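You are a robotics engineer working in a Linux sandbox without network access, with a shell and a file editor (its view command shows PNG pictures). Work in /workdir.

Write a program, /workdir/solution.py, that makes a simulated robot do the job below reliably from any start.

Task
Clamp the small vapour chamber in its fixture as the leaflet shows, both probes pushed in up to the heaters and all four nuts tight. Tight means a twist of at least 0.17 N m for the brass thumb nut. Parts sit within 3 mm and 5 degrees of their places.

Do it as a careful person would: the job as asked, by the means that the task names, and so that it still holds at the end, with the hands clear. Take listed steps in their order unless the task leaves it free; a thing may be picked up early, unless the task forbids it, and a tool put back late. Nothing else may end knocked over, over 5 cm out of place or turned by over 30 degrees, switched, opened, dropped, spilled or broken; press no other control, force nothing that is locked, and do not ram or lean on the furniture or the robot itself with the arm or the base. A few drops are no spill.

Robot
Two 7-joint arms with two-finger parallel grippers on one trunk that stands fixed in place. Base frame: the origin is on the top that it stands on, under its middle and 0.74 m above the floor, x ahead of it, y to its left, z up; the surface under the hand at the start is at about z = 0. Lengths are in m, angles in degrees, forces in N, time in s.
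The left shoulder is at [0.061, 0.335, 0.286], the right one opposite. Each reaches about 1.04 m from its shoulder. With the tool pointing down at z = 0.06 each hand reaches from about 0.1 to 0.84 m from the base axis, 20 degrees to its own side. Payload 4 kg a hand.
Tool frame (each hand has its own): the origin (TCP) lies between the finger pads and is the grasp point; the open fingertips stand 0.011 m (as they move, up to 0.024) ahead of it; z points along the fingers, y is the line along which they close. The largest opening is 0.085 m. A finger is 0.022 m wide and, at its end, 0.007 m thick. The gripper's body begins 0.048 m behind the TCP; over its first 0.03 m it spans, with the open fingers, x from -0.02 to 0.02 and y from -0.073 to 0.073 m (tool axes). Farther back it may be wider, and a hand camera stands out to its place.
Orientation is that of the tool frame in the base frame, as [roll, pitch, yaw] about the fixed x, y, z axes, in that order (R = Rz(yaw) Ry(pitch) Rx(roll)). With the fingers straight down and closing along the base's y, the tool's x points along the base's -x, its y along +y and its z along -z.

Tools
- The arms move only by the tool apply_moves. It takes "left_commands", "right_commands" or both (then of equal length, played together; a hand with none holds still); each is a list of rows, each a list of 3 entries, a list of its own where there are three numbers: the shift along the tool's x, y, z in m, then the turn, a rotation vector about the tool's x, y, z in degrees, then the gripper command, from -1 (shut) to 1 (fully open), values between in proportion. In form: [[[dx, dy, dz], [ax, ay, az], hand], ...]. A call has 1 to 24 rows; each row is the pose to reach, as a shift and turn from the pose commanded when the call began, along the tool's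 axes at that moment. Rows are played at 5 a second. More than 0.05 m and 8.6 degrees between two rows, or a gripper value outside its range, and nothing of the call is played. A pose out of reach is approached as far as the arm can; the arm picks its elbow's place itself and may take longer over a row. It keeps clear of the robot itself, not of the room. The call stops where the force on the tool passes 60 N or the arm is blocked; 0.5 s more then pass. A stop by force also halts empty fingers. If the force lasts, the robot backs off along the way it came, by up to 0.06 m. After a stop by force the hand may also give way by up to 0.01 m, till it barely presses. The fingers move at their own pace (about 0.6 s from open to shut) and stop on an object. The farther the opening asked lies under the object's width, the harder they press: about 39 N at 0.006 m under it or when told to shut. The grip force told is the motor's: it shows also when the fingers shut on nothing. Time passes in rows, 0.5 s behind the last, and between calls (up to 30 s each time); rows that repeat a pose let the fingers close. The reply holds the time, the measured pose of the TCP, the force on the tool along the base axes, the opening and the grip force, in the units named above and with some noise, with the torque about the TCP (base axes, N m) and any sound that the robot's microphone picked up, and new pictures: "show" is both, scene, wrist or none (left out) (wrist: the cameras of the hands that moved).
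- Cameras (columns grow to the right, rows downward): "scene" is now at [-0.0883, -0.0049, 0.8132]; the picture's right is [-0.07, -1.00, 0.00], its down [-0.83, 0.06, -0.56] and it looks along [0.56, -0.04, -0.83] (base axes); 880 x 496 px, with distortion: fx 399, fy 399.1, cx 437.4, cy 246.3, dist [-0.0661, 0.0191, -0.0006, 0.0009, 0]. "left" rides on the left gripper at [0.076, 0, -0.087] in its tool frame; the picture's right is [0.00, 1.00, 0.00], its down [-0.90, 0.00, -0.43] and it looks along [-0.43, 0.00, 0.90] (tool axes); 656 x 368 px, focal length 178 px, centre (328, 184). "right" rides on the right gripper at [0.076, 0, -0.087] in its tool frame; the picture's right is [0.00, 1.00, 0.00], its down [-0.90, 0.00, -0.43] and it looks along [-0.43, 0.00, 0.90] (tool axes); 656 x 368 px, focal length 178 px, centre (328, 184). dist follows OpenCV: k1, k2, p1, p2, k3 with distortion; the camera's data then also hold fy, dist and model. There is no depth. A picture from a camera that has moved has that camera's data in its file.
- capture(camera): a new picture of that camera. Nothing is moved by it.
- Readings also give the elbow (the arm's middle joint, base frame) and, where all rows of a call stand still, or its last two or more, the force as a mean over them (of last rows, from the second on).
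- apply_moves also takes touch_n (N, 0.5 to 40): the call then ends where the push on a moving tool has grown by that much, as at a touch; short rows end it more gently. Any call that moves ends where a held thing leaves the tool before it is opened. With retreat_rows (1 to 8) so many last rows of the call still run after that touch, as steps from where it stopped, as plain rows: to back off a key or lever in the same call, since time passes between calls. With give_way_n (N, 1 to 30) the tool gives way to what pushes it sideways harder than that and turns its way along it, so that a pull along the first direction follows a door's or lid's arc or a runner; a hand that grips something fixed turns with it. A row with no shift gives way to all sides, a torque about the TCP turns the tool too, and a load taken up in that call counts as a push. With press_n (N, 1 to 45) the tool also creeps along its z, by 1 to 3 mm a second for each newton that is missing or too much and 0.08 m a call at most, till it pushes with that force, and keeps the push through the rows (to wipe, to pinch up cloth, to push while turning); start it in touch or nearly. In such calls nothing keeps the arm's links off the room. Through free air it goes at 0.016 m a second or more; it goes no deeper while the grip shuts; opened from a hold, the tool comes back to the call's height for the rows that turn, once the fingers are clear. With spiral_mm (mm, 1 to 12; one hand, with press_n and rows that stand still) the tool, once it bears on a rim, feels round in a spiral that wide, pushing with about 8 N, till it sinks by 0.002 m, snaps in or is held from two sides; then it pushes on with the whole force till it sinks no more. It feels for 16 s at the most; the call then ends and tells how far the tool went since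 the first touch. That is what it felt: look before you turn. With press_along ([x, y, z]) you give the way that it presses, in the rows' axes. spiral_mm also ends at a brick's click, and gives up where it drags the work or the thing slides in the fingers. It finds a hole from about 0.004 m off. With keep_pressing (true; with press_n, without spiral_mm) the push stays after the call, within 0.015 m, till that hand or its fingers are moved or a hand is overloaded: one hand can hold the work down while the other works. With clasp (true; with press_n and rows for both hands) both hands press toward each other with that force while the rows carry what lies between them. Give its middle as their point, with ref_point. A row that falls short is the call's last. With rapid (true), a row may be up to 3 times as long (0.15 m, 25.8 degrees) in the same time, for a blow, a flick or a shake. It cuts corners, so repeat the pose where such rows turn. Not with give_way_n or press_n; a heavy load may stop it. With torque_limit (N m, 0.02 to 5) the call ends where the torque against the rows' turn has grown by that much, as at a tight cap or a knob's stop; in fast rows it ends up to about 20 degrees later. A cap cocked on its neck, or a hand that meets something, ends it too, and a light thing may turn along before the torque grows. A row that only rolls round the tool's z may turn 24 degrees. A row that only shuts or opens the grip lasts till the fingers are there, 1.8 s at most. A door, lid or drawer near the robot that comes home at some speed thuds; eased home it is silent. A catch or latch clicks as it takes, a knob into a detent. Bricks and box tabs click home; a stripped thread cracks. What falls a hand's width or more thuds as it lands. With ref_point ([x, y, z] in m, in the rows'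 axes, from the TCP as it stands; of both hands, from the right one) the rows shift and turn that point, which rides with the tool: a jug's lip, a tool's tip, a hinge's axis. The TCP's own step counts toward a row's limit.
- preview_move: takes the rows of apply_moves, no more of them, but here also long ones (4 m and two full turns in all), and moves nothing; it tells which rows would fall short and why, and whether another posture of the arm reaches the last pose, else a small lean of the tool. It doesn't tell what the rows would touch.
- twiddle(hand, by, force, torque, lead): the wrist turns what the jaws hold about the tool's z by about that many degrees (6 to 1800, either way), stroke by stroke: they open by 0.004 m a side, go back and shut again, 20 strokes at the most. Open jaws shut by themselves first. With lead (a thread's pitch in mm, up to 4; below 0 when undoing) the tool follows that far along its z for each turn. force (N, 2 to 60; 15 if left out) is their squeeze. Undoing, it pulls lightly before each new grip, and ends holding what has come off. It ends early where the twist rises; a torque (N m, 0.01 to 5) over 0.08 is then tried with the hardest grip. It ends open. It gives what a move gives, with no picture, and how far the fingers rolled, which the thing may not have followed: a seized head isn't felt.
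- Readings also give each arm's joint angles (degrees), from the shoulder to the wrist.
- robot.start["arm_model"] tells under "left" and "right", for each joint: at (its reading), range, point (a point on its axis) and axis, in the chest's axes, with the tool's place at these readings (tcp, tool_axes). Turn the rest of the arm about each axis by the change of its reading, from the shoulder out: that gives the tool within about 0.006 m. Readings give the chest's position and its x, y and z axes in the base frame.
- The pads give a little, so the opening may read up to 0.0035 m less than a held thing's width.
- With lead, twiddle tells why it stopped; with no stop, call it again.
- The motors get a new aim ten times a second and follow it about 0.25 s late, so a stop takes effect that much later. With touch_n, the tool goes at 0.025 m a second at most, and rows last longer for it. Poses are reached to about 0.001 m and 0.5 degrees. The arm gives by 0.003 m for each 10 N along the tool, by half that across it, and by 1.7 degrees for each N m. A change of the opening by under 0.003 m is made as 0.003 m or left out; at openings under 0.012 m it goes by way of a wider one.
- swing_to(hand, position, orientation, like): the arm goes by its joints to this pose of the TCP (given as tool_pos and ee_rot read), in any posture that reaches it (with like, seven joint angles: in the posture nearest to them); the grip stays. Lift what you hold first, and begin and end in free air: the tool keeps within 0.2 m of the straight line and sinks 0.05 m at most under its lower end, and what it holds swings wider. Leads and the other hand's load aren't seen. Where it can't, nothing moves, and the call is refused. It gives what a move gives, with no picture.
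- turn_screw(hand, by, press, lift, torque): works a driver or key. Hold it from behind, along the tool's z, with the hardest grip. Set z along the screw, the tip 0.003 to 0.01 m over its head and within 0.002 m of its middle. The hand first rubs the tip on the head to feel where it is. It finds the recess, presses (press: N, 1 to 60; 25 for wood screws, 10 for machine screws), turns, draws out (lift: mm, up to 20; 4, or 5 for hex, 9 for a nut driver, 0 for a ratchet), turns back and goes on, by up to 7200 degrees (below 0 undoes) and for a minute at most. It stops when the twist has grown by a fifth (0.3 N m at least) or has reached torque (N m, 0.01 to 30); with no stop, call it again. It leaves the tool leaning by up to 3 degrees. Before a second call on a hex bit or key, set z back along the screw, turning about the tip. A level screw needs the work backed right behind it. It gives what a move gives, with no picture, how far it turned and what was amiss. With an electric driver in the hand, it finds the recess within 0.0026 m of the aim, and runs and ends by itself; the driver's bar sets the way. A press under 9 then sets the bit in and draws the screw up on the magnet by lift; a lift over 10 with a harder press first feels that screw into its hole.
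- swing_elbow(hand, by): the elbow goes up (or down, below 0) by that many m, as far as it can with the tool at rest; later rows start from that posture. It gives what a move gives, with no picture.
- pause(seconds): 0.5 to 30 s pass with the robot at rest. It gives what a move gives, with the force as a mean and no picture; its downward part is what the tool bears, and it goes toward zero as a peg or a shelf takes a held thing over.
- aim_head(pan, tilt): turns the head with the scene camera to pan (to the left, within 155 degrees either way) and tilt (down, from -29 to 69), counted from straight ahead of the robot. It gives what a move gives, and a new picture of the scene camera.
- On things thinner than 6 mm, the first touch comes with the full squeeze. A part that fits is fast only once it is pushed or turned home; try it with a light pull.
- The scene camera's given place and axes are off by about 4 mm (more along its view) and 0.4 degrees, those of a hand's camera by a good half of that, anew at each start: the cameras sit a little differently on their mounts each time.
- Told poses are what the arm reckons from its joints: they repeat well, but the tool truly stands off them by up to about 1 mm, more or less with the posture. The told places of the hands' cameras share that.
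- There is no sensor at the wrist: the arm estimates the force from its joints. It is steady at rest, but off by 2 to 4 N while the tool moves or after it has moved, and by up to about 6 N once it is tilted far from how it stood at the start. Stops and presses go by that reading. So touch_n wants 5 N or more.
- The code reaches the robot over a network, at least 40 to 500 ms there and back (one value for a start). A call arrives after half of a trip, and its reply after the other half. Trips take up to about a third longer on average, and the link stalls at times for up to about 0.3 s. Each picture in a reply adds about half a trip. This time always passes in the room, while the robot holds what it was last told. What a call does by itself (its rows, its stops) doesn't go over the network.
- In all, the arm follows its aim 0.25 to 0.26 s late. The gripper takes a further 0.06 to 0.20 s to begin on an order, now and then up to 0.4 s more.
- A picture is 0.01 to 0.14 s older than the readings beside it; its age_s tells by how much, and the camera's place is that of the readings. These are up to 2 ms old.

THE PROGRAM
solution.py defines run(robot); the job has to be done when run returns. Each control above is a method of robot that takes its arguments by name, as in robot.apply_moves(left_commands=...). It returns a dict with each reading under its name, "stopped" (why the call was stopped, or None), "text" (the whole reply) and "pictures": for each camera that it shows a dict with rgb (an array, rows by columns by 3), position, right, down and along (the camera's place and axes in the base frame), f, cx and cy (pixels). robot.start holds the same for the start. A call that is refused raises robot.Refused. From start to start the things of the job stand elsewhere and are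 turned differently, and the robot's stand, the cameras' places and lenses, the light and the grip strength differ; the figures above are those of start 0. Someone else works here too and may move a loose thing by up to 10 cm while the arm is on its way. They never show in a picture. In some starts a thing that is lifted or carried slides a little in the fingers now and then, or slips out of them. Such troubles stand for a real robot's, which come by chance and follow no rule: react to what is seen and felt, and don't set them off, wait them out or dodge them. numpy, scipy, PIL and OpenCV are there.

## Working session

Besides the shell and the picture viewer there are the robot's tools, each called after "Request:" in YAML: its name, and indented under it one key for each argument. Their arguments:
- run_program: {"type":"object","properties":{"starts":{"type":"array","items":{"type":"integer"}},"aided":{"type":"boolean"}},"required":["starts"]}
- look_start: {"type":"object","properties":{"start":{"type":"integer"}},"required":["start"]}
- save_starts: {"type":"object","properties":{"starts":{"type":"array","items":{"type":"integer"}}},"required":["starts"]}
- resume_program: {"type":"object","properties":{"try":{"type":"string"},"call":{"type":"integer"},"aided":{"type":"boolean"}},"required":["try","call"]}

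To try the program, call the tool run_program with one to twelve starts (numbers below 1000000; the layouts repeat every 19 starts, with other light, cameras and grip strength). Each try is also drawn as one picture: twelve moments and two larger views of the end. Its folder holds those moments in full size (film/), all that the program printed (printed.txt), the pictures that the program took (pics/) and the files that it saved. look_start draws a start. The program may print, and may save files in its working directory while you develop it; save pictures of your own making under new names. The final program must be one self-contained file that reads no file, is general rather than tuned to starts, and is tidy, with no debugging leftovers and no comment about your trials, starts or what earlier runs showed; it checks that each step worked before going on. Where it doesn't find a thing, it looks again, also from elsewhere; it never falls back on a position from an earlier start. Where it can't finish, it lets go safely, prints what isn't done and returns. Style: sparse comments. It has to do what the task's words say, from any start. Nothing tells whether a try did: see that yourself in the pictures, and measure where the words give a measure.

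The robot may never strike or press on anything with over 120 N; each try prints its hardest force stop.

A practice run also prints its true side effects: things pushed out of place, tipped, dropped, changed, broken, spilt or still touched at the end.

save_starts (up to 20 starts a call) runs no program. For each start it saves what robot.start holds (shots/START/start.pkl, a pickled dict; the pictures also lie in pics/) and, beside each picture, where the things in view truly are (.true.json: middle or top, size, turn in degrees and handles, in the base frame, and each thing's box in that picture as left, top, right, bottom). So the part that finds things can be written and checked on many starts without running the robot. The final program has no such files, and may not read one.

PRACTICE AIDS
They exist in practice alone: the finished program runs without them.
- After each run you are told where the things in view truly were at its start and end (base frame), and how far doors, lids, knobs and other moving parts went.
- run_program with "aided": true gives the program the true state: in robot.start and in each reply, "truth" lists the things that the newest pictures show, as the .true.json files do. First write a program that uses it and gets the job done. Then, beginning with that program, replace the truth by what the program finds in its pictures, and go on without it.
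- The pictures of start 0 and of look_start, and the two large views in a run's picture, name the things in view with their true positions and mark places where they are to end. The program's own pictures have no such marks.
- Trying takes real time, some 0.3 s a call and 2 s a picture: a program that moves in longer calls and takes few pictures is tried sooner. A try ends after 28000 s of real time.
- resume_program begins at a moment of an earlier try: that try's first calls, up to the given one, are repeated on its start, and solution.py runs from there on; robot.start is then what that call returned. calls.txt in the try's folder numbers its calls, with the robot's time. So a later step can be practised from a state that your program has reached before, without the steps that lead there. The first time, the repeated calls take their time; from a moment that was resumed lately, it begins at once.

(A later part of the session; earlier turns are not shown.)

```bash
cd /workdir && sed -n 290,545p src/f_job.py; cat tmp/mock.py tmp/harness.py tmp/inject.py tr.sh
```

```text
    def hover(self, plan):
        """Where the tool pauses before the part goes into its place."""
        before = self.bench.way(plan.step) * (plan.step.depth + 10) if plan.step else LIFT * Z
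        return moved(plan.place @ inv(plan.held), before)

    # ------------------------------------------------------------ handling

    def approach(self, step):
        """Brings a hand over the next part to be moved, till a close look agrees with the plan."""
        bench, last = self.bench, None
        for _ in range(10):
            parts = bench.strays()[:1] or self.search(step.kind, last)
            if step in bench.done or not parts:
                return None
            parts.sort(key=lambda p: norm(p.spot - (bench.seat(step)[:3, 3] if last is None else last)) - 300 * bench.trust(p))
            sure = [part for part in parts if part.studied or part.upright and part.on_mat]
            plan = next(filter(None, (self.plan(part, step) for part in sure)), None)
            part = plan.part if plan else parts[0]
            last = part.spot
            if plan:
                arm, before = plan.arm, bench.fixture
                arm.opening = min(WIDEST, max(55, plan.grasp.width + 30))
                self.go(arm, backed(plan.pick @ plan.grasp.offset, STAND_OFF))
                if plan.step:
                    plan.place = bench.fixture @ inv(before) @ plan.place
                view = arm.look()
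                seen = [p for p in bench.note(view) if p.kind == part.kind and p.overlaps(part) and p.sure]
                if part.studied and bench.on_fixture(part.spot, 25) and not part.gone(view):
                    seen = [part]
                if seen and self.agrees(plan, seen[0], view):
                    return plan
                if seen or part.gone(view):
                    continue
            bench.duds += [(part.kind, part.spot)] * (part in sure)
            bench.forget(part)
            self.locate(part.kind, part.spot)
        raise Trouble(f"no {step.kind} can be taken")

    def agrees(self, plan, part, view):
        """Whether the plan suits a part as it is seen now; if so, the plan is brought up to date."""
        arm, kind, grasp = plan.arm, part.kind, plan.grasp
        self.bench.add(part)
        pose = part.pose
        if part.on_mat:
            pose = at_height(pose, self.bench.fixture[2, 3] + rest_height(kind, pose))
            pose = fit(part.shape, pose, [view], steady(kind, pose), 1.5)
        if plan.entered:
            out = self.bench.standing_out(part, plan.step)
            pose = pose if out is None else moved(plan.place, out * self.bench.way(plan.step))
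        pick = nearest_twin(kind, pose, plan.pick)
        if distance(pick, plan.pick) > 8 or norm(turn_between(pick, plan.pick)) > 12:
            return False
        plan.part, plan.pick = part, pick
        goal = pick @ grasp.offset
        if strain(arm, goal, grasp.release if plan.entered else grasp.opening, self.room(arm, part)) == np.inf:
            return False
        if not plan.entered:
            plan.route = self.route(arm, moved(goal, LIFT * Z), self.hover(plan), grasp.width, plan.held @ part.shape.boxes, part)
        if plan.route is None or not arm.reaches([goal, plan.place @ grasp.offset][:1 + plan.entered]):
            arm.shunned += [goal, plan.place @ grasp.offset]
            return False
        return True

    def take(self, plan):
        arm, grasp, kind = plan.arm, plan.grasp, plan.part.kind
        goal = plan.pick @ grasp.offset
        self.bench.forget(plan.part)
        arm.opening = grasp.release if plan.entered else grasp.opening
        arm.move(backed(goal, STAND_OFF - 8), 8)
        arm.feel(goal, 12)
        if norm((arm.pose - goal)[:3, 3]) > 3:
            arm.shunned.append(goal)
            raise Trouble(f"the fingers met something above the {kind}")
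        arm.settle(goal, 0.7)
        plan.held[[0, 2], 3] = (inv(arm.pose) @ plan.pick)[[0, 2], 3]
        arm.grip(0)
        if not -3.5 < arm.width - grasp.width < 2 and (plan.step or abs(arm.width - grasp.width) > 6):
            arm.shunned.append(goal)
            raise Trouble(f"the fingers closed to {arm.width:.0f} mm on the {kind}")
        arm.load, arm.holding = plan.held @ plan.part.shape.boxes, arm.width
        self.check_hold(plan)

    def carry(self, plan):
        arm = plan.arm
        free = arm.move(moved(arm.aim, LIFT * Z), 5, touch_n=20)
        arm.check_load()
        if not free:
            raise Trouble(f"the {plan.part.kind} is stuck")
        self.go(arm, self.hover(plan), plan.route and plan.route[:-1] + [self.hover(plan)])

    def check_hold(self, plan):
        """Looks how the part sits between the fingers."""
        view, shape = plan.arm.look(), plan.part.shape
        plan.arm.check_load()
        seen = inv(view.tool) @ fit(shape, view.tool @ plan.held, [view], (3, 1, 0, 0, 0, 0), 2, view.tool[:3, :3])
        plan.held[0, 3] += 0.4 * (seen - plan.held)[0, 3]

    def push(self, plan, aside=(0, 0, 0)):
        """Feels the held part home, and tells whether it got there."""
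        arm, way = plan.arm, self.bench.way(plan.step)
        goal = moved(plan.place @ inv(plan.held), plan.step.thread * way + aside)
        if (arm.pose - goal)[:3, 3] @ way > -1:
            arm.feel(moved(goal, -3 * way), 8, 3.8)
        arm.check_load()
        return (arm.pose - goal)[:3, 3] @ way < 1.5

    def insert(self, plan):
        """Puts the held part into its seat; where it does not enter, a little to one side or the other."""
        arm, step = plan.arm, plan.step
        way = self.bench.way(step)
        if plan.entered and self.push(plan):
            return
        across = self.bench.fixture[:3, 1] if step.kind == "probe" else np.cross(plan.place[:3, :3] @ plan.held[1, :3], way)
        for a, b in ((0, 0), (1.2, 0), (-1.2, 0), (0, 1), (0, -1)):
            if a or b or plan.entered:
                arm.feel(moved(arm.aim, way * ((self.hover(plan) - arm.aim)[:3, 3] @ way)), 20)
            self.check_hold(plan)
            aside = a * across + b * np.cross(way, across)
            arm.settle(moved(plan.place @ inv(plan.held), way * (step.depth + 1.5) + aside))
            if self.push(plan, aside):
                return
        arm.feel(moved(arm.aim, way * ((self.hover(plan) - arm.aim)[:3, 3] @ way)), 20)
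        arm.shunned.append(plan.place @ plan.grasp.offset)
        raise Trouble(f"the {step.name} does not go in")

    def screw(self, plan):
        """Runs a nut down its stud till it is tight on its sleeve."""
        arm = plan.arm
        arm.load, arm.holding = NO_BOXES, 0
        for _ in range(5):
            tight = arm.twiddle(1080, TWIST)
            self.taken_up = max(self.taken_up, arm.reply.get("fingers rolled", 0))
            if tight:
                return
        raise Trouble(f"the {plan.step.name} does not get tight")

    def set_down(self, plan):
        arm = plan.arm
        arm.feel(moved(plan.place @ inv(plan.held), -6 * Z), 7)
        arm.check_load()
        self.let_go(arm, max(plan.grasp.opening, arm.width + 10))
        if plan.part.studied:
            self.locate(plan.part.kind, plan.place[:3, 3])
        else:
            self.bench.add(Part(plan.part.kind, plan.place, 0.6))

    def let_go(self, arm, opening):
        arm.load, arm.holding = NO_BOXES, 0
        arm.grip(min(WIDEST, opening))
        arm.feel(backed(arm.aim, 12), 20)
        arm.move(backed(arm.aim, STAND_OFF - 12), 12)

    def put_aside(self, plan):
        """Sets the held part down on the mat, or failing that on what is under it."""
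        arm, part = plan.arm, Part(plan.part.kind, plan.arm.pose @ plan.held, studied=True)
        stance = np.eye(4) if plan.step else frame(yaw=-yaw_of(plan.place)) @ moved(plan.place, -plan.place[:3, 3])
        places = list(itertools.islice(self.places(part, stance), 16))
        plan.part, plan.step = part, None
        for _ in range(3):
            plan.place = self.best_place(arm, part, part.pose, plan.grasp, places)[1]
            with contextlib.suppress(Trouble):
                if arm.holding and plan.place is not None:
                    self.go(arm, self.hover(plan))
                    return self.set_down(plan)
        if arm.holding:
            arm.feel(moved(arm.aim, -part.spot[2] * Z), 7)
        self.release(plan)

    def release(self, plan):
        """Gets the hand clear of a part that it has lost or missed, and finds the part again."""
        arm = plan.arm
        spot = (arm.pose @ plan.held)[:3, 3]
        self.disturbed |= self.bench.on_fixture(spot, 40)
        self.let_go(arm, max(arm.opening, arm.width + 5))
        self.locate(plan.part.kind, spot)

    def do(self, step):
        """Moves one part: into its seat, or to where it can be taken better."""
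        plan = self.approach(step)
        if plan is None:
            return
        arm, step = plan.arm, plan.step
        self.disturbed |= self.bench.on_fixture(plan.part.spot, 15) and not plan.entered
        try:
            self.take(plan)
            if not plan.entered:
                self.carry(plan)
            if not step:
                return self.set_down(plan)
            self.insert(plan)
            if step.thread:
                self.screw(plan)
        except Trouble as trouble:
            print(f"Trying again: {trouble}.")
            self.disturbed |= self.bench.on_fixture(arm.pose[:3, 3])
            return self.put_aside(plan) if arm.holding else self.release(plan)
        self.let_go(arm, max(plan.grasp.release, arm.opening))
        if self.bench.sits(step, [arm.look()]):
            self.bench.done.append(step)
        else:
            self.locate(step.kind, plan.place[:3, 3])

    def build(self):
        """Works through the open steps in their order, as long as there is headway."""
        bench, tries = self.bench, collections.Counter()
        while steps := bench.open_steps():
            tries[steps[0]] += 1
            if tries[steps[0]] > PATIENCE:
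                raise Trouble(f"the {steps[0].name} does not get into its seat")
            try:
                if self.disturbed and not bench.strays():
                    self.audit()
                else:
                    self.do(steps[0])
            except Trouble as trouble:
                print(f"Trying again: {trouble}.")
                tries[steps[0]] += PATIENCE // 4
            if steps[0] in bench.done:
                bench.duds = []
                for arm in self.arms:
                    arm.shunned = []

    def retighten(self):
        """Goes round the nuts till none turns any more, since each one that is drawn down eases the others."""
        for _ in range(3):
            self.taken_up = 0.0
            for step in STEPS:
                if step.thread:
                    self.bench.done.remove(step)
                    self.bench.add(Part(step.kind, self.bench.seat(step), 0.5, studied=True))
                    self.build()
            if self.taken_up < 8:
                break

    def work(self):
        self.survey()
        self.build()
        self.retighten()
        self.audit()
        self.build()


def run(robot):
    job = Job(robot)
    try:
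        job.work()
        print("The stack is built and clamped.")
    except Trouble as trouble:
        steps = job.bench.open_steps() if job.bench else STEPS
        print(f"Not finished, since {trouble}. Not done: {', '.join(step.name for step in steps)}.")
    with contextlib.suppress(Trouble):
        job.park()
import sys; sys.path.insert(0,'/workdir')
from dv import *
import core, time
def layout(n):
    f=f'/workdir/tmp/lay{n}.pkl'
    if os.path.exists(f): return pickle.load(open(f,'rb'))
    best=None; parts={}
    for k in (n,n+19,n+38):
        s=pickle.load(open(f'/workdir/shots/{k}/start.pkl','rb')); v=View(s['pictures']['scene'])
        poses,sure=find_fixture(v); L=[find_leaflet(v,p) for p in poses]; i=int(L[1][1]>L[0][1])
        if best is None or sure>best[0]: best=(sure,poses[i],L[i][0])
        for g in glob.glob(f'/workdir/shots/{k}/pics/*.true.json'):
            t=json.load(open(g)); t=t if isinstance(t,list) else t.get('things',t)
            for kind,P,_ in truths(dict(truth=t)):
                if kind in NEEDED: parts[(kind,tuple(np.round(P[:2,3]/25)))]=(kind,P)
    out=[]
    for kind,P in parts.values():
        if all(distance(P,Q)>15 for _,Q in out): out.append((kind,at_height(P,SHAPES[kind].half[2]) if kind!='chamber' else P))
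    r=(best[1],best[2],out); pickle.dump(r,open(f,'wb')); return r
class Fake:
    class Refused(Exception): pass
    def __init__(s,n):
        s.start=pickle.load(open(f'/workdir/shots/{n}/start.pkl','rb')); s.state=dict(s.start); s.t=0; s.job=None; s.path=[]
        s.P={d:Arm(s,d).pose for d in ('left','right')}
    def reply(s,d):
        P=s.P[d]; arm=s.job.arms[d=='right']
        s.state.update({d+'_tool_pos':P[:3,3]/1e3,d+'_ee_rot':Rotation.from_matrix(P[:3,:3]).as_euler('xyz',degrees=True),'stopped':None,'text':'rose to the torque',
          d+'_joint angles':[0,20,0,90,0,60,arm.sign*(180-arm.roll(P))]}); return dict(s.state)
    def apply_moves(s,**k):
        d='left' if 'left_commands' in k else 'right'; P0=s.P[d]; last=P0
        for sh,tu,g in k[d+'_commands']:
            P=P0@moved(np.eye(4),np.multiply(sh,1e3),tu); assert norm((P-last)[:3,3])<50.01 and norm(turn_between(P,last))<8.6,(norm((P-last)[:3,3]),norm(turn_between(P,last)))
            last=P; s.t+=.2; s.path.append((d,P,s.job.arms[d=='right'].holding))
        s.P[d]=last; s.t+=.7; w=(g+1)*42.5; s.state[d+'_gripper_width']=(w if w>1 else s.plan.grasp.width)/1e3; return s.reply(d)
    def preview_move(s,**k): return {}
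    def twiddle(s,hand,**k): s.state[hand+'_gripper_width']=.033; return s.reply(hand)
    def swing_to(s,hand,position,orientation,like): print('SWING'); s.P[hand]=frame(*np.multiply(position,1e3),*orientation[::-1]); return s.reply(hand)
class Dummy:
    def sees(s,p): return np.ones(len(p),bool)
    def has(s,c,p): return np.ones(len(p),bool)
def look(arm): d=Dummy(); d.tool=arm.pose; return d
Arm.look=look; Bench.note=lambda s,v:list(s.loose); Bench.sits=lambda *a:True; Job.check_hold=lambda *a:None; core.fit=lambda shape,pose,*a,**k:pose; Part.gone=lambda *a:False
Job.locate=lambda s,kind,spot:print('LOCATE',kind,spot)
take=Job.take
def t2(s,plan):
    s.robot.plan=plan
    if not plan.step or plan.cost>22 or VERBOSE: print('  ',plan.part.kind,plan.part.spot[:2].round(),plan.arm.side,'cost %.1f'%plan.cost,'tilt',slant(plan.pick@plan.grasp.offset).round(),slant(plan.place@plan.grasp.offset).round(),'w',plan.grasp.width,'to',plan.step.name if plan.step else plan.place[:3,3].round(),'rows',len(plan.route))
    take(s,plan)
Job.take=t2; VERBOSE=0
def make(n):
    F,Lf,parts=layout(n); r=Fake(n); j=Job(r); r.job=j
    for arm in j.arms: arm.move(at_height(arm.aim,SAFE_HEIGHT))
    for arm in j.arms: j.go(arm,arm.home)
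    j.park(); j.bench=Bench(F,Lf); j.bench.views=[Dummy()]; j.bench.loose=[Part(k,P) for k,P in parts]
    return j
if __name__=='__main__':
  for n in map(int,sys.argv[1:]):
    t=time.process_time(); j=make(n); print('layout',n,len(j.bench.loose))
    try:
        for arm in j.arms:
            vs=[]
            for h in (300,220,220): vs.append(j.look_at(arm,apply(j.bench.fixture,-23*X),h,unlike=vs))
        j.build(); print('   audit views',len(j.views_of(apply(j.bench.fixture, (-23, 0, 40)), 200, STUDY_SIGHTS))); j.park()
    except Trouble as e: print('FAILED',e)
    print('   robot',round(j.robot.t),'cpu',round(time.process_time()-t)); pickle.dump((j.robot.path,j.bench.fixture,j.bench.leaflet),open(f'/workdir/tmp/path{n}.pkl','wb'))


import pickle, time, sys, traceback
np.set_printoptions(precision=1, suppress=True, linewidth=200)
LOG, STATE = [], {'t': 0.0, 'n': 0}
def print(*a):
    import builtins; builtins.print(*a); say('PRINT', *a)
def say(*a):
    import builtins
    with open('trace.txt', 'a') as f: builtins.print(f"{STATE['n']:4d} {STATE['t']:6.1f}", *a, file=f)
def rel(a, b):
    d = inv(a) @ b
    return np.r_[d[:3, 3], turn_between(np.eye(4), d)]
def brief(x):
    if isinstance(x, Arm): return x.side[0].upper()
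    if isinstance(x, Step): return x.name
    if isinstance(x, Part): return f'{x.kind}{x.spot} y{yaw_of(x.pose):.0f} t{tilt_of(x.pose):.0f} s{x.score:.2f} p{x.pixel:.1f}' + 'S' * bool(x.studied)
    if isinstance(x, Plan): return f'<{brief(x.arm)} c{x.cost:.1f} {brief(x.part)} w{x.grasp.width} t{slant(x.pick@x.grasp.offset):.0f},{slant(x.place@x.grasp.offset):.0f} {x.step.name if x.step else "via"+brief(x.place)}{" ENTERED"*x.entered}>'
    if isinstance(x, np.ndarray) and x.shape == (4, 4): return f'{x[:3, 3]}y{yaw_of(x):.0f}t{tilt_of(x):.0f}'
    if isinstance(x, np.ndarray) and x.size < 8: return str(x)
    if isinstance(x, (str, int, float, bool, np.bool_, type(None))): return str(x)[:12]
    return ''
class Spy:
    def __init__(self, robot): self.r = robot; self.start = robot.start; self.Refused = robot.Refused
    def __getattr__(self, name):
        def call(**k):
            STATE['n'] += 1
            try: r = STATE.get('inject', lambda r, name, k: None)(self.r, name, k) or getattr(self.r, name)(**k)
            except self.r.Refused as e:
                say('REFUSED', name, str(e)[:200]); raise
            STATE['t'] = r.get('time', STATE['t']); STATE['reply'] = r
            odd = {a: b for a, b in r.items() if not a.startswith(('left', 'right', 'chest', 'head', 'time', 'text', 'pictures', 'truth', 'stopped', 'taken'))}
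            if name == 'preview_move':
                if 'every row' not in r['text']: say('PREVIEW', r['text'][:220].replace('\n', ' '))
            elif r.get('stopped') or odd:
                s = 'left' if 'left_commands' in k or k.get('hand') == 'left' else 'right'
                if not ('touch_n' in k and 'as was asked' in str(r['stopped']) and not odd):
                    say('  .', name, str(r.get('stopped'))[:160], str(odd)[:300], r.get(s + '_tool_pos'), r.get(s + '_force'), r.get(s + '_moment'), r.get(s + '_gripper_width'))
            if name in ('swing_to', 'aim_head'): say('  .', name, k)
            return r
        return call
def traced(cls, name, after=None):
    f = getattr(cls, name)
    def g(self, *a, **k):
        t0 = time.process_time()
        try: r = f(self, *a, **k)
        except Trouble as e:
            say('TROUBLE in', name, e); raise
        text = after(self, r, *a) if after else ' '.join(map(brief, a)) + ' -> ' + brief(r)
        if text: say(name, text, f'cpu{time.process_time() - t0:.0f}' * (time.process_time() - t0 > 3))
        return r
    setattr(cls, name, g)
def logged(self, view):
    job = STATE['job']; fr = sys._getframe(2); names = []
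    plan = None
    while fr:
        if fr.f_code.co_name not in ('g', 'look', 'call'): names.append(fr.f_code.co_name)
        plan = plan or fr.f_locals.get('plan')
        fr = fr.f_back
    LOG.append(dict(tag='/'.join(names[:4]), n=STATE['n'], side=self.side, told=view.tool @ CAMERA, pose=view.pose, tool=view.tool, width=self.width,
                    truth=STATE['reply'].get('truth'), fixture=job.bench.fixture, leaflet=job.bench.leaflet, done=[s.name for s in job.bench.done],
                    loose=[(p.kind, p.pose, p.score, p.pixel, p.studied) for p in job.bench.loose],
                    plan=plan and dict(kind=plan.part.kind, pick=plan.pick, place=plan.place, held=plan.held.copy(), step=plan.step and plan.step.name)))
    pickle.dump(LOG, open('log.pkl', 'wb'))
def census(job):
    return ' '.join(f'{k}:' + ','.join(f'{p.score:.1f}' for p in job.bench.candidates(k) if p.score > 0.25) for k in NEEDED)
def instrument():
    traced(Arm, 'look', logged)
    traced(Arm, 'feel', lambda s, r, goal, *a: norm(rel(goal, s.pose)[:3]) > 4.2 and f'{rel(goal, s.pose)} F{s.force}')
    traced(Job, 'gauge', lambda s, r, arm: f'{brief(arm)} {brief(s.bench.fixture)} leaflet {brief(s.bench.leaflet)} mount {np.median(arm.mounts, 0)} {census(s)}')
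    traced(Job, 'plan', lambda s, r, part, *a: brief(r) if r else 'NONE ' + brief(part))
    traced(Job, 'agrees', lambda s, r, plan, part, v: (not r or part.score < 0.6) and f'{r} {brief(part)}')
    traced(Job, 'take', lambda s, r, plan: f'w{plan.arm.width:.1f} held {rel(inv(plan.grasp.offset), plan.held)} j{plan.arm.joints.round()}')
    traced(Job, 'check_hold', lambda s, r, plan: norm(rel(inv(plan.grasp.offset), plan.held)) > 1.2 and f'w{plan.arm.width:.1f} {rel(inv(plan.grasp.offset), plan.held)}')
    traced(Job, 'insert', lambda s, r, plan: f'{plan.step.name} {rel(plan.place, plan.arm.pose @ plan.held)}')
    for n in ('glance', 'follow', 'straighten', 'audit'): traced(Job, n)
    for n in ('set_down', 'put_aside', 'screw'): traced(Job, n, lambda *a: '.')
    traced(Job, 'go', lambda *a: None)
    traced(Bench, 'sits', lambda s, r, step, v: None if r or r is None else f'{step.name} False')
    def studied(s, part, kind, spot, views):
        F = lambda c: apply(inv(s.fixture), c).round()
        near = [f"{F(np.multiply(t['centre'], 1000))}t{t['tilt']}" for t in STATE['reply'].get('truth') or [] if t['name'].endswith(kind) and norm(np.multiply(t['centre'], 1000)[:2] - spot[:2]) < 200]
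        mid = part and apply(part.pose, dict(probe=(24, 0, 0), chamber=(7, 0, 0), sink=(0, 0, 12)).get(kind, (0, 0, 0)))
        return f'{kind} {spot} ' + (f'F{F(mid)}t{np.degrees(np.arccos(np.clip(part.pose[2, 2], -1, 1))):.0f} s{part.score:.2f}' if part else 'NONE') + ' TRUTH ' + ' '.join(near)
    traced(Bench, 'study', studied)
    init = Job.__init__
    def keep(self, robot): init(self, robot); STATE['job'] = self
    Job.__init__ = keep
plain_run = run
def run(robot):
    instrument()
    try: plain_run(Spy(robot))
    except Exception: say(traceback.format_exc()); print(traceback.format_exc()[-600:])
    say('END cpu', round(time.process_time()))

CHANCE, PHASES = 0.5, ('route', 'end', 'end', 'hover', 'hover', 'push')
def inject(robot, name, k):
    drop = STATE.get('drop')
    if name != 'apply_moves' or not drop: return None
    arm, key = drop['arm'], drop['arm'].side + '_commands'
    if not arm.holding: STATE['drop'] = None; return None
    if key not in k: return None
    names, fr = [], sys._getframe()
    while fr: names.append(fr.f_code.co_name); fr = fr.f_back
    rows, rng, phase = k[key], STATE['rng'], drop['phase']
    if phase in ('route', 'end') and 'go' in names and 'settle' not in names:
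        if drop['row'] >= len(rows): drop['row'] -= len(rows); return None
        at = drop['row']
    elif phase == 'hover' and 'settle' in names and 'insert' in names: at = 0
    elif phase == 'push' and 'push' in names: at = int(rng.integers(0, max(1, len(rows) // 2)))
    else: return None
    STATE['drop'] = None
    grip = float(min(1, 2 * (arm.holding + 8) / 85 - 1))
    rows = [[a, b, grip if n >= max(0, at - 1) else g] for n, (a, b, g) in enumerate(rows[:at + 2])]
    robot.apply_moves(**{**k, key: rows + rows[-1:] * (len(rows) < 2)})
    r = dict(robot.apply_moves(**{key: [[[0, 0, 0], [0, 0, 0], -1]] * 2}))
    r['stopped'] = f'INJECTED {phase}: left the tool'
    return r
plain_carry = Job.carry
def carry(self, plan):
    rng = STATE.setdefault('rng', np.random.default_rng(int(abs(self.bench.fixture[0, 3]) * 1e4) % 100000))
    key = plan.step.name if plan.step else None
    count = STATE.setdefault('drops', collections.Counter())
    if plan.step and count[key] < 2 and rng.random() < CHANCE:
        count[key] += 1
        phase, n = PHASES[rng.integers(len(PHASES))], len(plan.route)
        STATE['drop'] = dict(arm=plan.arm, phase=phase, row=int(rng.integers(0, n) if phase == 'route' else rng.integers(max(0, n - 5), n)))
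    plain_carry(self, plan)
Job.carry = carry
STATE['inject'] = inject
#!/bin/sh
# tr.sh RUN_startS [from to]
f=/workdir/runs/$1/trace.txt
grep -v "\. apply_moves None\|capture None\|as was asked" $f | awk -v a=${2:-0} -v b=${3:-99999} '$1>=a && $1<=b' | sed 's,{"[lr][a-z ]*joints[^]]*\]\},,; s,; the commanded pose is now the measured one,,' | cut -c1-${W:-190}
```

```bash
cd /workdir && cat src/b_vision.py
```

```text
# ---------------------------------------------------------------- pictures

NO_BOXES = np.zeros((0, 4, 4))
OPPONENT = np.array([[0.25, 0.35, 0.2], [1.1, -1.1, 0.0], [0.35, 0.35, -0.7]], np.float32)
FLAT = (20, 20, 0, 0, 0, 20)


def sample(image, uv, how=cv2.INTER_LINEAR):
    """The image at points given as (rows, columns, 2)."""
    return cv2.remap(image, np.ascontiguousarray(uv, np.float32), None, how, borderMode=cv2.BORDER_REPLICATE)


class View:
    """A picture, balanced on the green mat and sorted by colour, with the pose of its camera."""

    def __init__(self, picture, screens=NO_BOXES):
        self.focal = np.array([picture["f"], picture.get("fy", picture["f"])])
        self.centre = np.array([picture["cx"], picture["cy"]]) - 0.5
        self.pose = frame(*np.multiply(picture["position"], 1000))
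        self.pose[:3, :3] = Rotation.from_matrix(np.c_[picture["right"], picture["down"], picture["along"]]).as_matrix()
        self.screens = screens
        rgb = np.asarray(picture["rgb"], np.float32)
        if picture.get("dist") is not None:
            lens = np.array([[self.focal[0], 0, self.centre[0]], [0, self.focal[1], self.centre[1]], [0, 0, 1]])
            rgb = cv2.undistort(rgb, lens, np.asarray(picture["dist"], float))
        self.size = np.array(rgb.shape[1::-1])
        self.sort_colours(cv2.GaussianBlur(rgb, (0, 0), 0.6))

    def sort_colours(self, rgb):
        red, blue = (np.log((rgb[..., k] + 6) / (rgb[..., 1] + 6)) for k in (0, 2))
        green = (red < -0.12) & (red + blue < -0.25) & (blue < 0.15) & (blue > -0.6) & (rgb[..., 1] > 35)
        if green.mean() > 0.02:
            cast = np.exp([-0.31 - np.median(red[green]), 0, -0.16 - np.median(blue[green])])
            gains = cast * 120 / np.median(rgb[..., 1][green])
        else:
            gains = np.ones(3)
        glare = rgb[..., 1] > 235
        rgb = rgb * gains.astype(np.float32)
        self.image = rgb @ OPPONENT.T
        hue, depth, value = cv2.split(cv2.cvtColor(cv2.GaussianBlur(rgb, (0, 0), 0.6), cv2.COLOR_RGB2HSV))
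        hue = wrap(hue - 90) + 90
        warm = (depth > 0.17) & (depth * value > 14)
        mat = (hue > 95) & (hue < 190) & (depth > 0.085) & (depth * value > 7) & (value > 22) & ~glare
        self.depth, self.value = depth, value
        self.colours = {
            "mat": mat,
            "red": warm & (hue < 19),
            "copper": warm & (hue > 14) & (hue < 37),
            "yellow": warm & (hue > 35) & (hue < 68),
            "pale": (depth < 0.17) & (value > 60) & ~mat | glare,
            "glare": glare,
            "gleam": glare | (value > 190) & (hue < 68) & (depth > 0.08),
            "black": (value < 45) & ~mat & ~warm | (value < 150) & (depth < 0.3) & (hue > 200),
        }

    @property
    def eye(self):
        return self.pose[:3, 3]

    def behind(self, *boxes):
        """This view with more things that hide what lies behind them."""
        view = copy.copy(self)
        view.screens = np.concatenate([self.screens, *boxes])
        return view

    def project(self, points):
        local = (points - self.eye) @ self.pose[:3, :3]
        return local[..., :2] / np.maximum(local[..., 2:], 1) * self.focal + self.centre

    def ground(self, uv, z):
        """Where the rays of these pixels meet the level z."""
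        uv = np.atleast_2d(uv)
        rays = np.c_[(uv - self.centre) / self.focal, np.ones(len(uv))] @ self.pose[:3, :3].T
        return self.eye + rays * (z - self.eye[2]) / np.minimum(rays[:, 2:], -1e-3)

    def sees(self, points, margin=3, screened=True):
        uv = self.project(points)
        within = ((uv > margin) & (uv < self.size - 1 - margin)).all(1)
        return within & ~hidden(points, self.eye, self.screens) if screened else within

    def at(self, points):
        """The rows and columns at which points show."""
        uv = np.clip(np.round(self.project(points)), 0, self.size - 1).astype(int)
        return uv[..., 1], uv[..., 0]

    def has(self, colour, points):
        return self.colours[colour][self.at(points)]

    def cover(self, boxes, labels=1):
        """A map of what the boxes take up in the picture, with the label of the topmost."""
        picture = np.zeros(self.size[::-1], np.uint8)
        for points, label in sorted(zip(corners(boxes), np.broadcast_to(labels, len(boxes))), key=lambda b: b[0][:, 2].max()):
            if ((points - self.eye) @ self.pose[:3, 2]).min() > 10:
                cv2.fillConvexPoly(picture, cv2.convexHull(np.round(self.project(points)).astype(np.int32)), int(label))
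        return picture

    def pixel(self, point):
        """The size of a pixel at that point."""
        return max(1.0, (point - self.eye) @ self.pose[:3, 2]) / self.focal[0]

    def edges(self, shape, pose):
        """The visible edge points of a shape, with their pixels, normals and lengths in the picture."""
        points, steps = shape.edges(apply(inv(pose), self.eye))
        points, steps = apply(pose, points), steps @ pose[:3, :3].T
        seen = self.sees(points)
        points, steps = points[seen], steps[seen]
        uv = self.project(points)
        along = self.project(points + steps) - uv
        length = norm(along, axis=1) + 1e-9
        return points, uv, along[:, ::-1] * (1, -1) / length[:, None], length

    def contrast(self, uv, normals, half=0.75, how=cv2.INTER_LINEAR):
        return norm(sample(self.image, uv + half * normals, how) - sample(self.image, uv - half * normals, how), axis=-1)

    def nearest_edges(self, uv, normals, reach):
        """How far along each normal the likeliest edge lies, and how much it counts."""
        offsets = np.arange(-reach - 1, reach + 1.01, 0.25)
        strength = self.contrast(uv[:, None] + normals[:, None] * offsets[:, None], normals[:, None], 0.5, cv2.INTER_CUBIC)
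        before, middle, after = strength[:, :-2], strength[:, 1:-1], strength[:, 2:]
        merit = middle * np.exp(-0.5 * (offsets[1:-1] / (0.7 * reach)) ** 2) * (middle >= before) * (middle >= after)
        rows, best = np.arange(len(uv)), merit.argmax(1)
        a, b, c = before[rows, best], middle[rows, best], after[rows, best]
        shift = offsets[1:-1][best] + 0.125 * (a - c) / np.minimum(a - 2 * b + c, -1e-6)
        return shift, np.clip((b - 4) / 12, 0, 1) * (merit[rows, best] > 0)


def edge_equations(shape, pose, view, reach):
    """Linear equations for the shift and turn of a shape, with their errors and weights."""
    points, uv, normals, length = view.edges(shape, pose)
    if len(points) < 4:
        return np.zeros((0, 6)), np.zeros(0), np.zeros(0)
    error, weight = view.nearest_edges(uv, normals, reach)
    slope = np.stack([((view.project(points + 0.1 * a) - uv) * normals).sum(1) * 10 for a in (X, Y, Z)], 1)
    return np.c_[slope, np.radians(np.cross(points - pose[:3, 3], slope))], error, weight * np.minimum(length, 1.5)


def fit(shape, pose, views, freedom=FLAT, reach=3.0, axes=np.eye(3)):
    """Moves a shape till its edges lie on those in the views.

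    freedom tells how far off its shift and turn along the axes may be.
    """
    basis = np.kron(np.eye(2), axes) * freedom
    total = np.zeros(6)
    for width in (reach, max(1.5, 0.6 * reach), max(1.2, 0.35 * reach), 1.2, 1.0):
        rows, error, weight = (np.concatenate(a) for a in zip(*(edge_equations(shape, pose, v, width) for v in views)))
        rows = rows @ basis
        step = np.zeros(6)
        for _ in range(4):
            trust = 1.5 * weight / (1 + ((error - rows @ step) / (0.35 * width)) ** 2)
            step = np.linalg.solve(rows.T * trust @ rows + np.eye(6), rows.T * trust @ error - total)
        total += step
        pose = moved(pose, *np.split(basis @ step, 2))
    return pose


def support(shape, pose, view):
    """The share of a shape's visible edges that the picture bears out."""
    points, uv, normals, length = view.edges(shape, pose)
    if length.sum() < 10:
        return 0.0
    error, weight = view.nearest_edges(uv, normals, 1.5)
    return float(np.average(weight * np.exp(-0.5 * (error / 0.6) ** 2), weights=length))


def best_match(shape, poses, shifts, view, half=1.0):
    """Of the poses, each tried at all the shifts, the one that lies best on the picture's edges."""
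    best = (0.0, poses[0])
    for pose in poses:
        points, _, normals, length = view.edges(shape, pose)
        if len(points) < 4:
            continue
        some = slice(None, None, 1 + len(points) // 120)
        strength = view.contrast(view.project(points[some] + shifts[:, None]), normals[some], half)
        scores = strength / (strength + 40) @ length[some] / length[some].sum()
        if scores.max() > best[0]:
            best = (scores.max(), moved(pose, shifts[scores.argmax()]))
    return best[1]


def lattice(reach, step, first=X, second=Y):
    ticks = np.arange(-round(reach / step), round(reach / step) + 1) * step
    return np.array([a * first + b * second for a in ticks for b in ticks])


# ---------------------------------------------------------------- finding things

COLOUR = {"cradle": "red", "heater": "copper", "chamber": "copper", "probe": "yellow", "nut": "yellow",
          "sleeve": "pale", "sink": "black"}
SHINY = ("heater", "chamber", "nut")
AREAS = {"cradle": (1500, 8000), "heater": (120, 1500), "chamber": (1200, 7000), "probe": (200, 1600),
         "nut": (130, 1600), "sleeve": (60, 1100), "sink": (4000, 26000)}
CLOSE = 1.3


class Part:
    """A part as last seen: how sure that was, the size of a pixel on it, and whether it was studied from all sides."""

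    def __init__(self, kind, pose, score=1.0, pixel=1.0, studied=False):
        self.kind, self.pose, self.score, self.pixel, self.studied = kind, pose, score, pixel, studied
        self.shape = SHAPES[kind]

    @property
    def merit(self):
        return self.score - 0.15 * self.pixel + 0.3 * self.studied

    @property
    def sure(self):
        return self.studied or self.score > 0.55

    @property
    def on_mat(self):
        return resting(self.kind, self.pose) and self.spot[2] - rest_height(self.kind, self.pose) < 3.5

    @property
    def upright(self):
        return nearest_twin(self.kind, self.pose, np.eye(4))[2, 2] > 0.999

    @property
    def boxes(self):
        return self.pose @ self.shape.boxes

    @property
    def spot(self):
        return self.pose[:3, 3]

    def gone(self, view):
        """Whether a view shows bare mat in its place."""
        points = np.r_[upper_face(self.kind, self.pose), self.spot + level(circle(3 * view.pixel(self.spot), 8), 0)]
        seen = view.sees(points)
        return view.pixel(self.spot) < 2.6 and seen.mean() > 0.7 and view.has("mat", points[seen]).mean() > 0.85

    def overlaps(self, other):
        doubt = 4 * max(self.pixel, other.pixel)
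        if self.kind == other.kind:
            return distance(self.pose, other.pose) < self.shape.half[:2].min() + doubt
        if self.studied or other.studied:
            return gap(self.boxes[:1], other.boxes[:1]) < -3
        return any((np.abs(apply(inv(a.pose), b.spot))[:2] < a.shape.half[:2] + doubt).all()
                   for a, b in ((self, other), (other, self)))


@functools.cache
def skin(kind):
    """Points on the faces of a part's body, and their normals."""
    if SYMMETRY[kind]:
        faces = [(lattice(0.7, 0.35, *np.delete(np.eye(3), k, 0)) + s * np.eye(3)[k], s * np.eye(3)[k]) for k in range(3) for s in (1, -1)]
    else:
        faces = [(level(circle(0.76, 16), s), s * Z) for s in (1, -1)]
        faces += [(0.95 * out + np.outer(np.linspace(-0.75, 0.75, 5), Z), out) for out in level(circle(1), 0)]
    return (np.concatenate([apply(SHAPES[kind].boxes[0], points) for points, _ in faces]),
            np.concatenate([np.tile(normal, (len(points), 1)) for points, normal in faces]))


def upper_face(kind, pose):
    """The points on a part that look up. Its other sides may mirror the mat."""
    points, normals = skin(kind)
    up = normals @ pose[2, :3]
    return apply(pose, points[up > 0.85 * up.max()])


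def surroundings(kind, pose, view):
    """Pixels just outside the outline of a part."""
    points = np.concatenate([SHAPES[kind].body, *corners(SHAPES[kind].screens)])
    hull = cv2.convexHull(view.project(apply(pose, points)).astype(np.float32))[:, 0]
    rim = np.concatenate([np.linspace(a, b, 2 + int(norm(b - a) / 2))[1:] for a, b in zip(hull, np.roll(hull, 1, 0))])
    outward = rim - rim.mean(0)
    uv = np.clip(np.round(rim + 3.5 * outward / (norm(outward, axis=1, keepdims=True) + 1e-9)), 0, view.size - 1).astype(int)
    return uv[:, 1], uv[:, 0]


def coloured(kind, pose, view):
    """How well the colour on top of a part agrees with the view, where it shows."""
    points = upper_face(kind, pose)
    seen, own = view.sees(points), view.has(COLOUR[kind], points) | (kind in SHINY) & view.has("gleam", points)
    if kind == "heater" and pose[2, 2] < -0.7:
        own = view.has("pale", points)
    return min(1.0, (own & seen).sum() / (0.75 * max(seen.sum(), 0.5 * len(seen))))


def base_mark(pose, view):
    """Whether a white strip shows along the top of a heater just where it lies on its side and has its base."""
    up = np.abs(pose[2, :3]).argmax()
    strips = {}
    for out, sense in itertools.product(np.delete(np.arange(3), up), (1, -1)):
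        a, b, c = np.eye(3)[[up, out, 3 - up - out]]
        line = 1.5 * Z + 9.7 * np.sign(pose[2, up]) * a + np.outer(np.arange(-7, 8, 2), c)
        white = np.max([view.has("pale", apply(pose, line + sense * far * b)) for far in (11.2, 12)], 0)
        strips[out, sense] = white.mean()
    base = strips.pop((2, -1), 1)
    return (0.4 + 0.6 * base) * (1 - 0.5 * max(strips.values()) ** 2)


def hollow(middle, radius, view):
    """How much darker a spot on a level face is than a ring around it, from 0 to 1."""
    light = sample(view.value, view.project(middle + level(np.r_[[(0, 0)], circle(radius, 8)], 0))[None])[0]
    return np.clip((1 - light[0] / (np.median(light[1:]) + 1)) / 0.25, 0, 1)


def marks(kind, pose, view):
    """Tells like parts and stances apart by their bores, pockets, base, label and tube."""
    if kind == "chamber":
        label = min(1.0, 2 * view.has("pale", apply(pose, lattice(1, 0.5, 9 * X, 2.5 * Y) + (0, -16, 2))).mean())
        tube = apply(pose, [(x, 12, 0) for x in range(44, 54, 2)])
        return 0.4 + 0.4 * (label if pose[2, 2] > 0 else 0.3) + 0.2 * (1 - view.has("mat", tube).mean())
    mark = base_mark(pose, view) if kind == "heater" and pose[2, 2] > -0.7 else 1.0
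    if kind == "sink" or tilt_of(pose) > 30:
        return mark
    top = SHAPES[kind].half[2] * Z
    if kind == "cradle":
        hole = np.mean([hollow(apply(pose, x * X) + top, 17, view) for x in POCKETS])
        return 0.7 + 0.3 * hole if pose[2, 2] > 0 else 1 - 0.5 * hole
    hole = hollow(pose[:3, 3] + top, 5.5, view)
    return mark * (1 - 0.5 * hole if SYMMETRY[kind] else 0.6 + 0.4 * hole)


def shown(kind, pose, view):
    return view.sees(apply(pose, SHAPES[kind].body), 0).mean()


def likeness(kind, pose, view):
    """How well edges and colours in the view agree with such a part in that pose, from 0 to 1."""
    return np.sqrt(support(SHAPES[kind], pose, view) * shown(kind, pose, view)) * coloured(kind, pose, view) * marks(kind, pose, view)


def stances(kind, yaws):
    """The ways in which a part may be found, in groups of like poses."""
    turns = np.arange(0, 180, 12.0)
    if not SYMMETRY[kind]:
        return [[frame()], [frame(yaw=a, roll=90) for a in turns]]
    if kind == "heater":
        return [[frame(yaw=a / 2) for a in turns]]
    return [[frame(yaw=a + end) for a in yaws] for end in ((0, 180) if SYMMETRY[kind] == 360 else (0,))]


def steady(kind, pose):
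    """The freedom of a part that keeps its height and its tilt."""
    return 20, 20, 0, 0, 0, 20 * (SYMMETRY[kind] > 0 or tilt_of(pose) > 30)


def reading(kind, pose, view):
    """A part in that pose, rated by the view. One that stands square and apart on the mat is the likelier."""
    around, pixel = surroundings(kind, pose, view), view.pixel(pose[:3, 3])
    apart = (1 - 0.8 * view.colours[COLOUR[kind]][around].mean()) * min(1.0, 0.5 + view.colours["mat"][around].mean())
    odd = tilt_of(pose) > 1 or pose[2, 3] > SHAPES[kind].half[2] + 4
    return Part(kind, pose, likeness(kind, pose, view) * apart * (1 if not odd else 0.85 if pixel < CLOSE else 0.5), pixel)


def seen_again(part, view):
    """A known part as a closer view shows it. One that was studied keeps the way it lies."""
    freedom = steady(part.kind, part.pose) if part.on_mat else (1, 1, 0, 0, 0, 1)
    again = reading(part.kind, fit(part.shape, part.pose, [view], freedom), view)
    again.studied = part.studied and again.score > 0.4 * part.score
    return again


def recognise(kind, spot, yaw, view):
    """The best reading of a patch at that spot as a part of this kind."""
    shape, pixel = SHAPES[kind], view.pixel(spot)
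    size = shape.half.max()
    shifts = lattice(max(4.0, 2 * pixel, 0.2 * size), max(0.9 * pixel, 0.035 * size))
    parts = []
    for group in stances(kind, yaw + np.arange(-12, 13, 4.0)):
        poses = [moved(p, (spot[0], spot[1], rest_height(kind, p))) for p in group]
        parts.append(reading(kind, fit(shape, best_match(shape, poses, shifts, view), [view], steady(kind, poses[0]), 2), view))
    best = max(parts, key=lambda p: p.score)
    if kind == "chamber" and 0.1 < best.score < 0.85 and pixel < 2:
        best = max(parts + list(propped(best, view)), key=lambda p: p.score)
    return best


def propped(part, view):
    """Readings of a flat part that lies partly or wholly on something."""
    for roll, pitch in ((0, 0), (20, 0), (-20, 0), (0, 11), (0, -11), (15, 8), (15, -8), (-15, 8), (-15, -8)):
        pose = part.pose @ frame(pitch=pitch, roll=roll)
        height = rest_height(part.kind, pose) if roll or pitch else REST_TOP
        pose[:3, 3] = view.ground(view.project(part.spot), height)[0]
        pose = best_match(part.shape, [pose @ frame(yaw=a) for a in (-8, -4, 0, 4, 8)], lattice(4, part.pixel), view)
        pose = fit(part.shape, pose, [view], (5, 5, 5, 8, 8, 5), 3)
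        lowest = pose[2, 3] - rest_height(part.kind, pose)
        if abs(lowest) < 3.5 and tilt_of(pose) > 4 or abs(lowest - REST_TOP) < 5 and tilt_of(pose) < 5:
            for end in (0, 180):
                yield reading(part.kind, fit(part.shape, pose @ frame(yaw=end), [view], (2, 2, 3, 3, 3, 2), 1.5), view)


def patches(view, colour, known):
    """The outlines of the patches of a colour outside the known things, and of the holes in them."""
    mask = view.colours[colour].astype(np.uint8)
    if colour in ("pale", "black"):
        mask = cv2.morphologyEx(mask, cv2.MORPH_OPEN, np.ones((2, 2) if colour == "pale" else (3, 3), np.uint8))
    if colour != "pale":
        mask = cv2.morphologyEx(mask, cv2.MORPH_CLOSE, np.ones((3, 3), np.uint8))
    outlines = cv2.findContours(mask * ~known, cv2.RETR_LIST, cv2.CHAIN_APPROX_NONE)[0]
    holes = cv2.findContours(view.colours[colour].astype(np.uint8), cv2.RETR_LIST, cv2.CHAIN_APPROX_NONE)[0]
    return [[c[:, 0].astype(float) for c in found if len(c) >= 4 and sense * cv2.contourArea(c, True) > 0]
            for found, sense in ((outlines, -1), (holes, 1))]


def proposals(view, kind, known):
    """Spots, each with a yaw, where a part of this kind may be."""
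    half, apart, found = SHAPES[kind].half[2], max(4.0, 0.2 * SHAPES[kind].half.max()), []
    for colour in [COLOUR[kind]] + ["glare"] * (kind in SHINY):
        outlines, holes = patches(view, colour, known)
        tries = [(c, share * half, AREAS[kind]) for c in outlines for share in (1.1, 2)]
        tries += [(c, 2 * half, (6, 90)) for c in holes if not SYMMETRY[kind]]
        for contour, height, (least, most) in tries:
            rim = view.ground(contour, height)[:, :2].astype(np.float32)
            middle, sides, angle = cv2.minAreaRect(rim)
            spot = np.r_[middle, half]
            if least < cv2.contourArea(cv2.convexHull(rim)) < most and all(norm(spot - s) > apart for s, _ in found):
                found.append((spot, angle + 90 * (sides[0] < sides[1])))
    return found


def sifted(parts):
    """The parts that have no better rival in their place."""
    kept = []
    for part in sorted(parts, key=lambda p: -p.score - 0.3 * p.studied):
        if part.score > 0.12 and not any(part.overlaps(other) for other in kept):
            kept.append(part)
    return kept


def find_fixture(view):
    """The fixture's two poses, since its front is hard to tell, and how sure they are: a grey oblong on green."""
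    step = 4
    xs, ys = np.arange(-100, 1100, step), np.arange(-750, 750, step)
    points = np.stack([*np.meshgrid(xs, ys, indexing="ij"), np.full((len(xs), len(ys)), PLATE_TOP)], -1)
    seen = view.sees(points.reshape(-1, 3)).reshape(points.shape[:2])
    grey, mat = ((view.has(c, points) & seen).astype(np.float32) for c in ("pale", "mat"))
    cells = np.stack(np.meshgrid(*[np.arange(-38, 39) * step] * 2, indexing="ij"), -1)
    best = (0.0, frame())
    for yaw in range(0, 180, 4):
        outside = (np.abs(cells @ frame(yaw=yaw)[:2, :2]) - (75, 90)).max(2)
        face, border = ((outside < -2) & (outside > -22)).astype(np.float32), ((outside > 5) & (outside < 20)).astype(np.float32)
        scores = cv2.filter2D(grey, -1, face / face.sum()) * cv2.filter2D(mat, -1, border / border.sum())
        i, j = np.unravel_index(scores.argmax(), scores.shape)
        if scores[i, j] > best[0]:
            best = (scores[i, j], frame(xs[i], ys[j], 0, yaw))
    return [fit(PLATE, best[1] @ frame(yaw=end) @ frame(23), [view], reach=4) for end in (0, 180)], float(best[0])


def find_leaflet(view, fixture):
    """The pose of the leaflet behind the fixture, and how sure it is: a pale sheet on green."""
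    up, across = (SHEET[3] - SHEET[0]) / norm(SHEET[3] - SHEET[0]), np.linspace(-190, 190, 12)

    def border(margin):
        foot = [SHEET[0] * Z + y * Y - margin * up for y in across]
        return np.array(foot + [SHEET[0] * Z + s * (210 + margin) * Y + t * up for s in (1, -1) for t in range(20, 200, 25)])

    inner, outer = np.r_[border(-4), border(-12)], np.r_[border(6), border(16)]
    shifts = (lattice(150, 6) + 190 * X) @ fixture[:3, :3].T
    best = (0.0, fixture @ frame(120))
    for yaw in range(-24, 25, 2):
        pose = fixture @ frame(yaw=yaw)
        scores = (view.has("pale", apply(pose, inner) + shifts[:, None]).mean(1)
                  * view.has("mat", apply(pose, outer) + shifts[:, None]).mean(1))
        if scores.max() > best[0]:
            best = (scores.max(), moved(pose, shifts[scores.argmax()]))
    return fit(LEAFLET, best[1], [view], reach=2), float(best[0])
```

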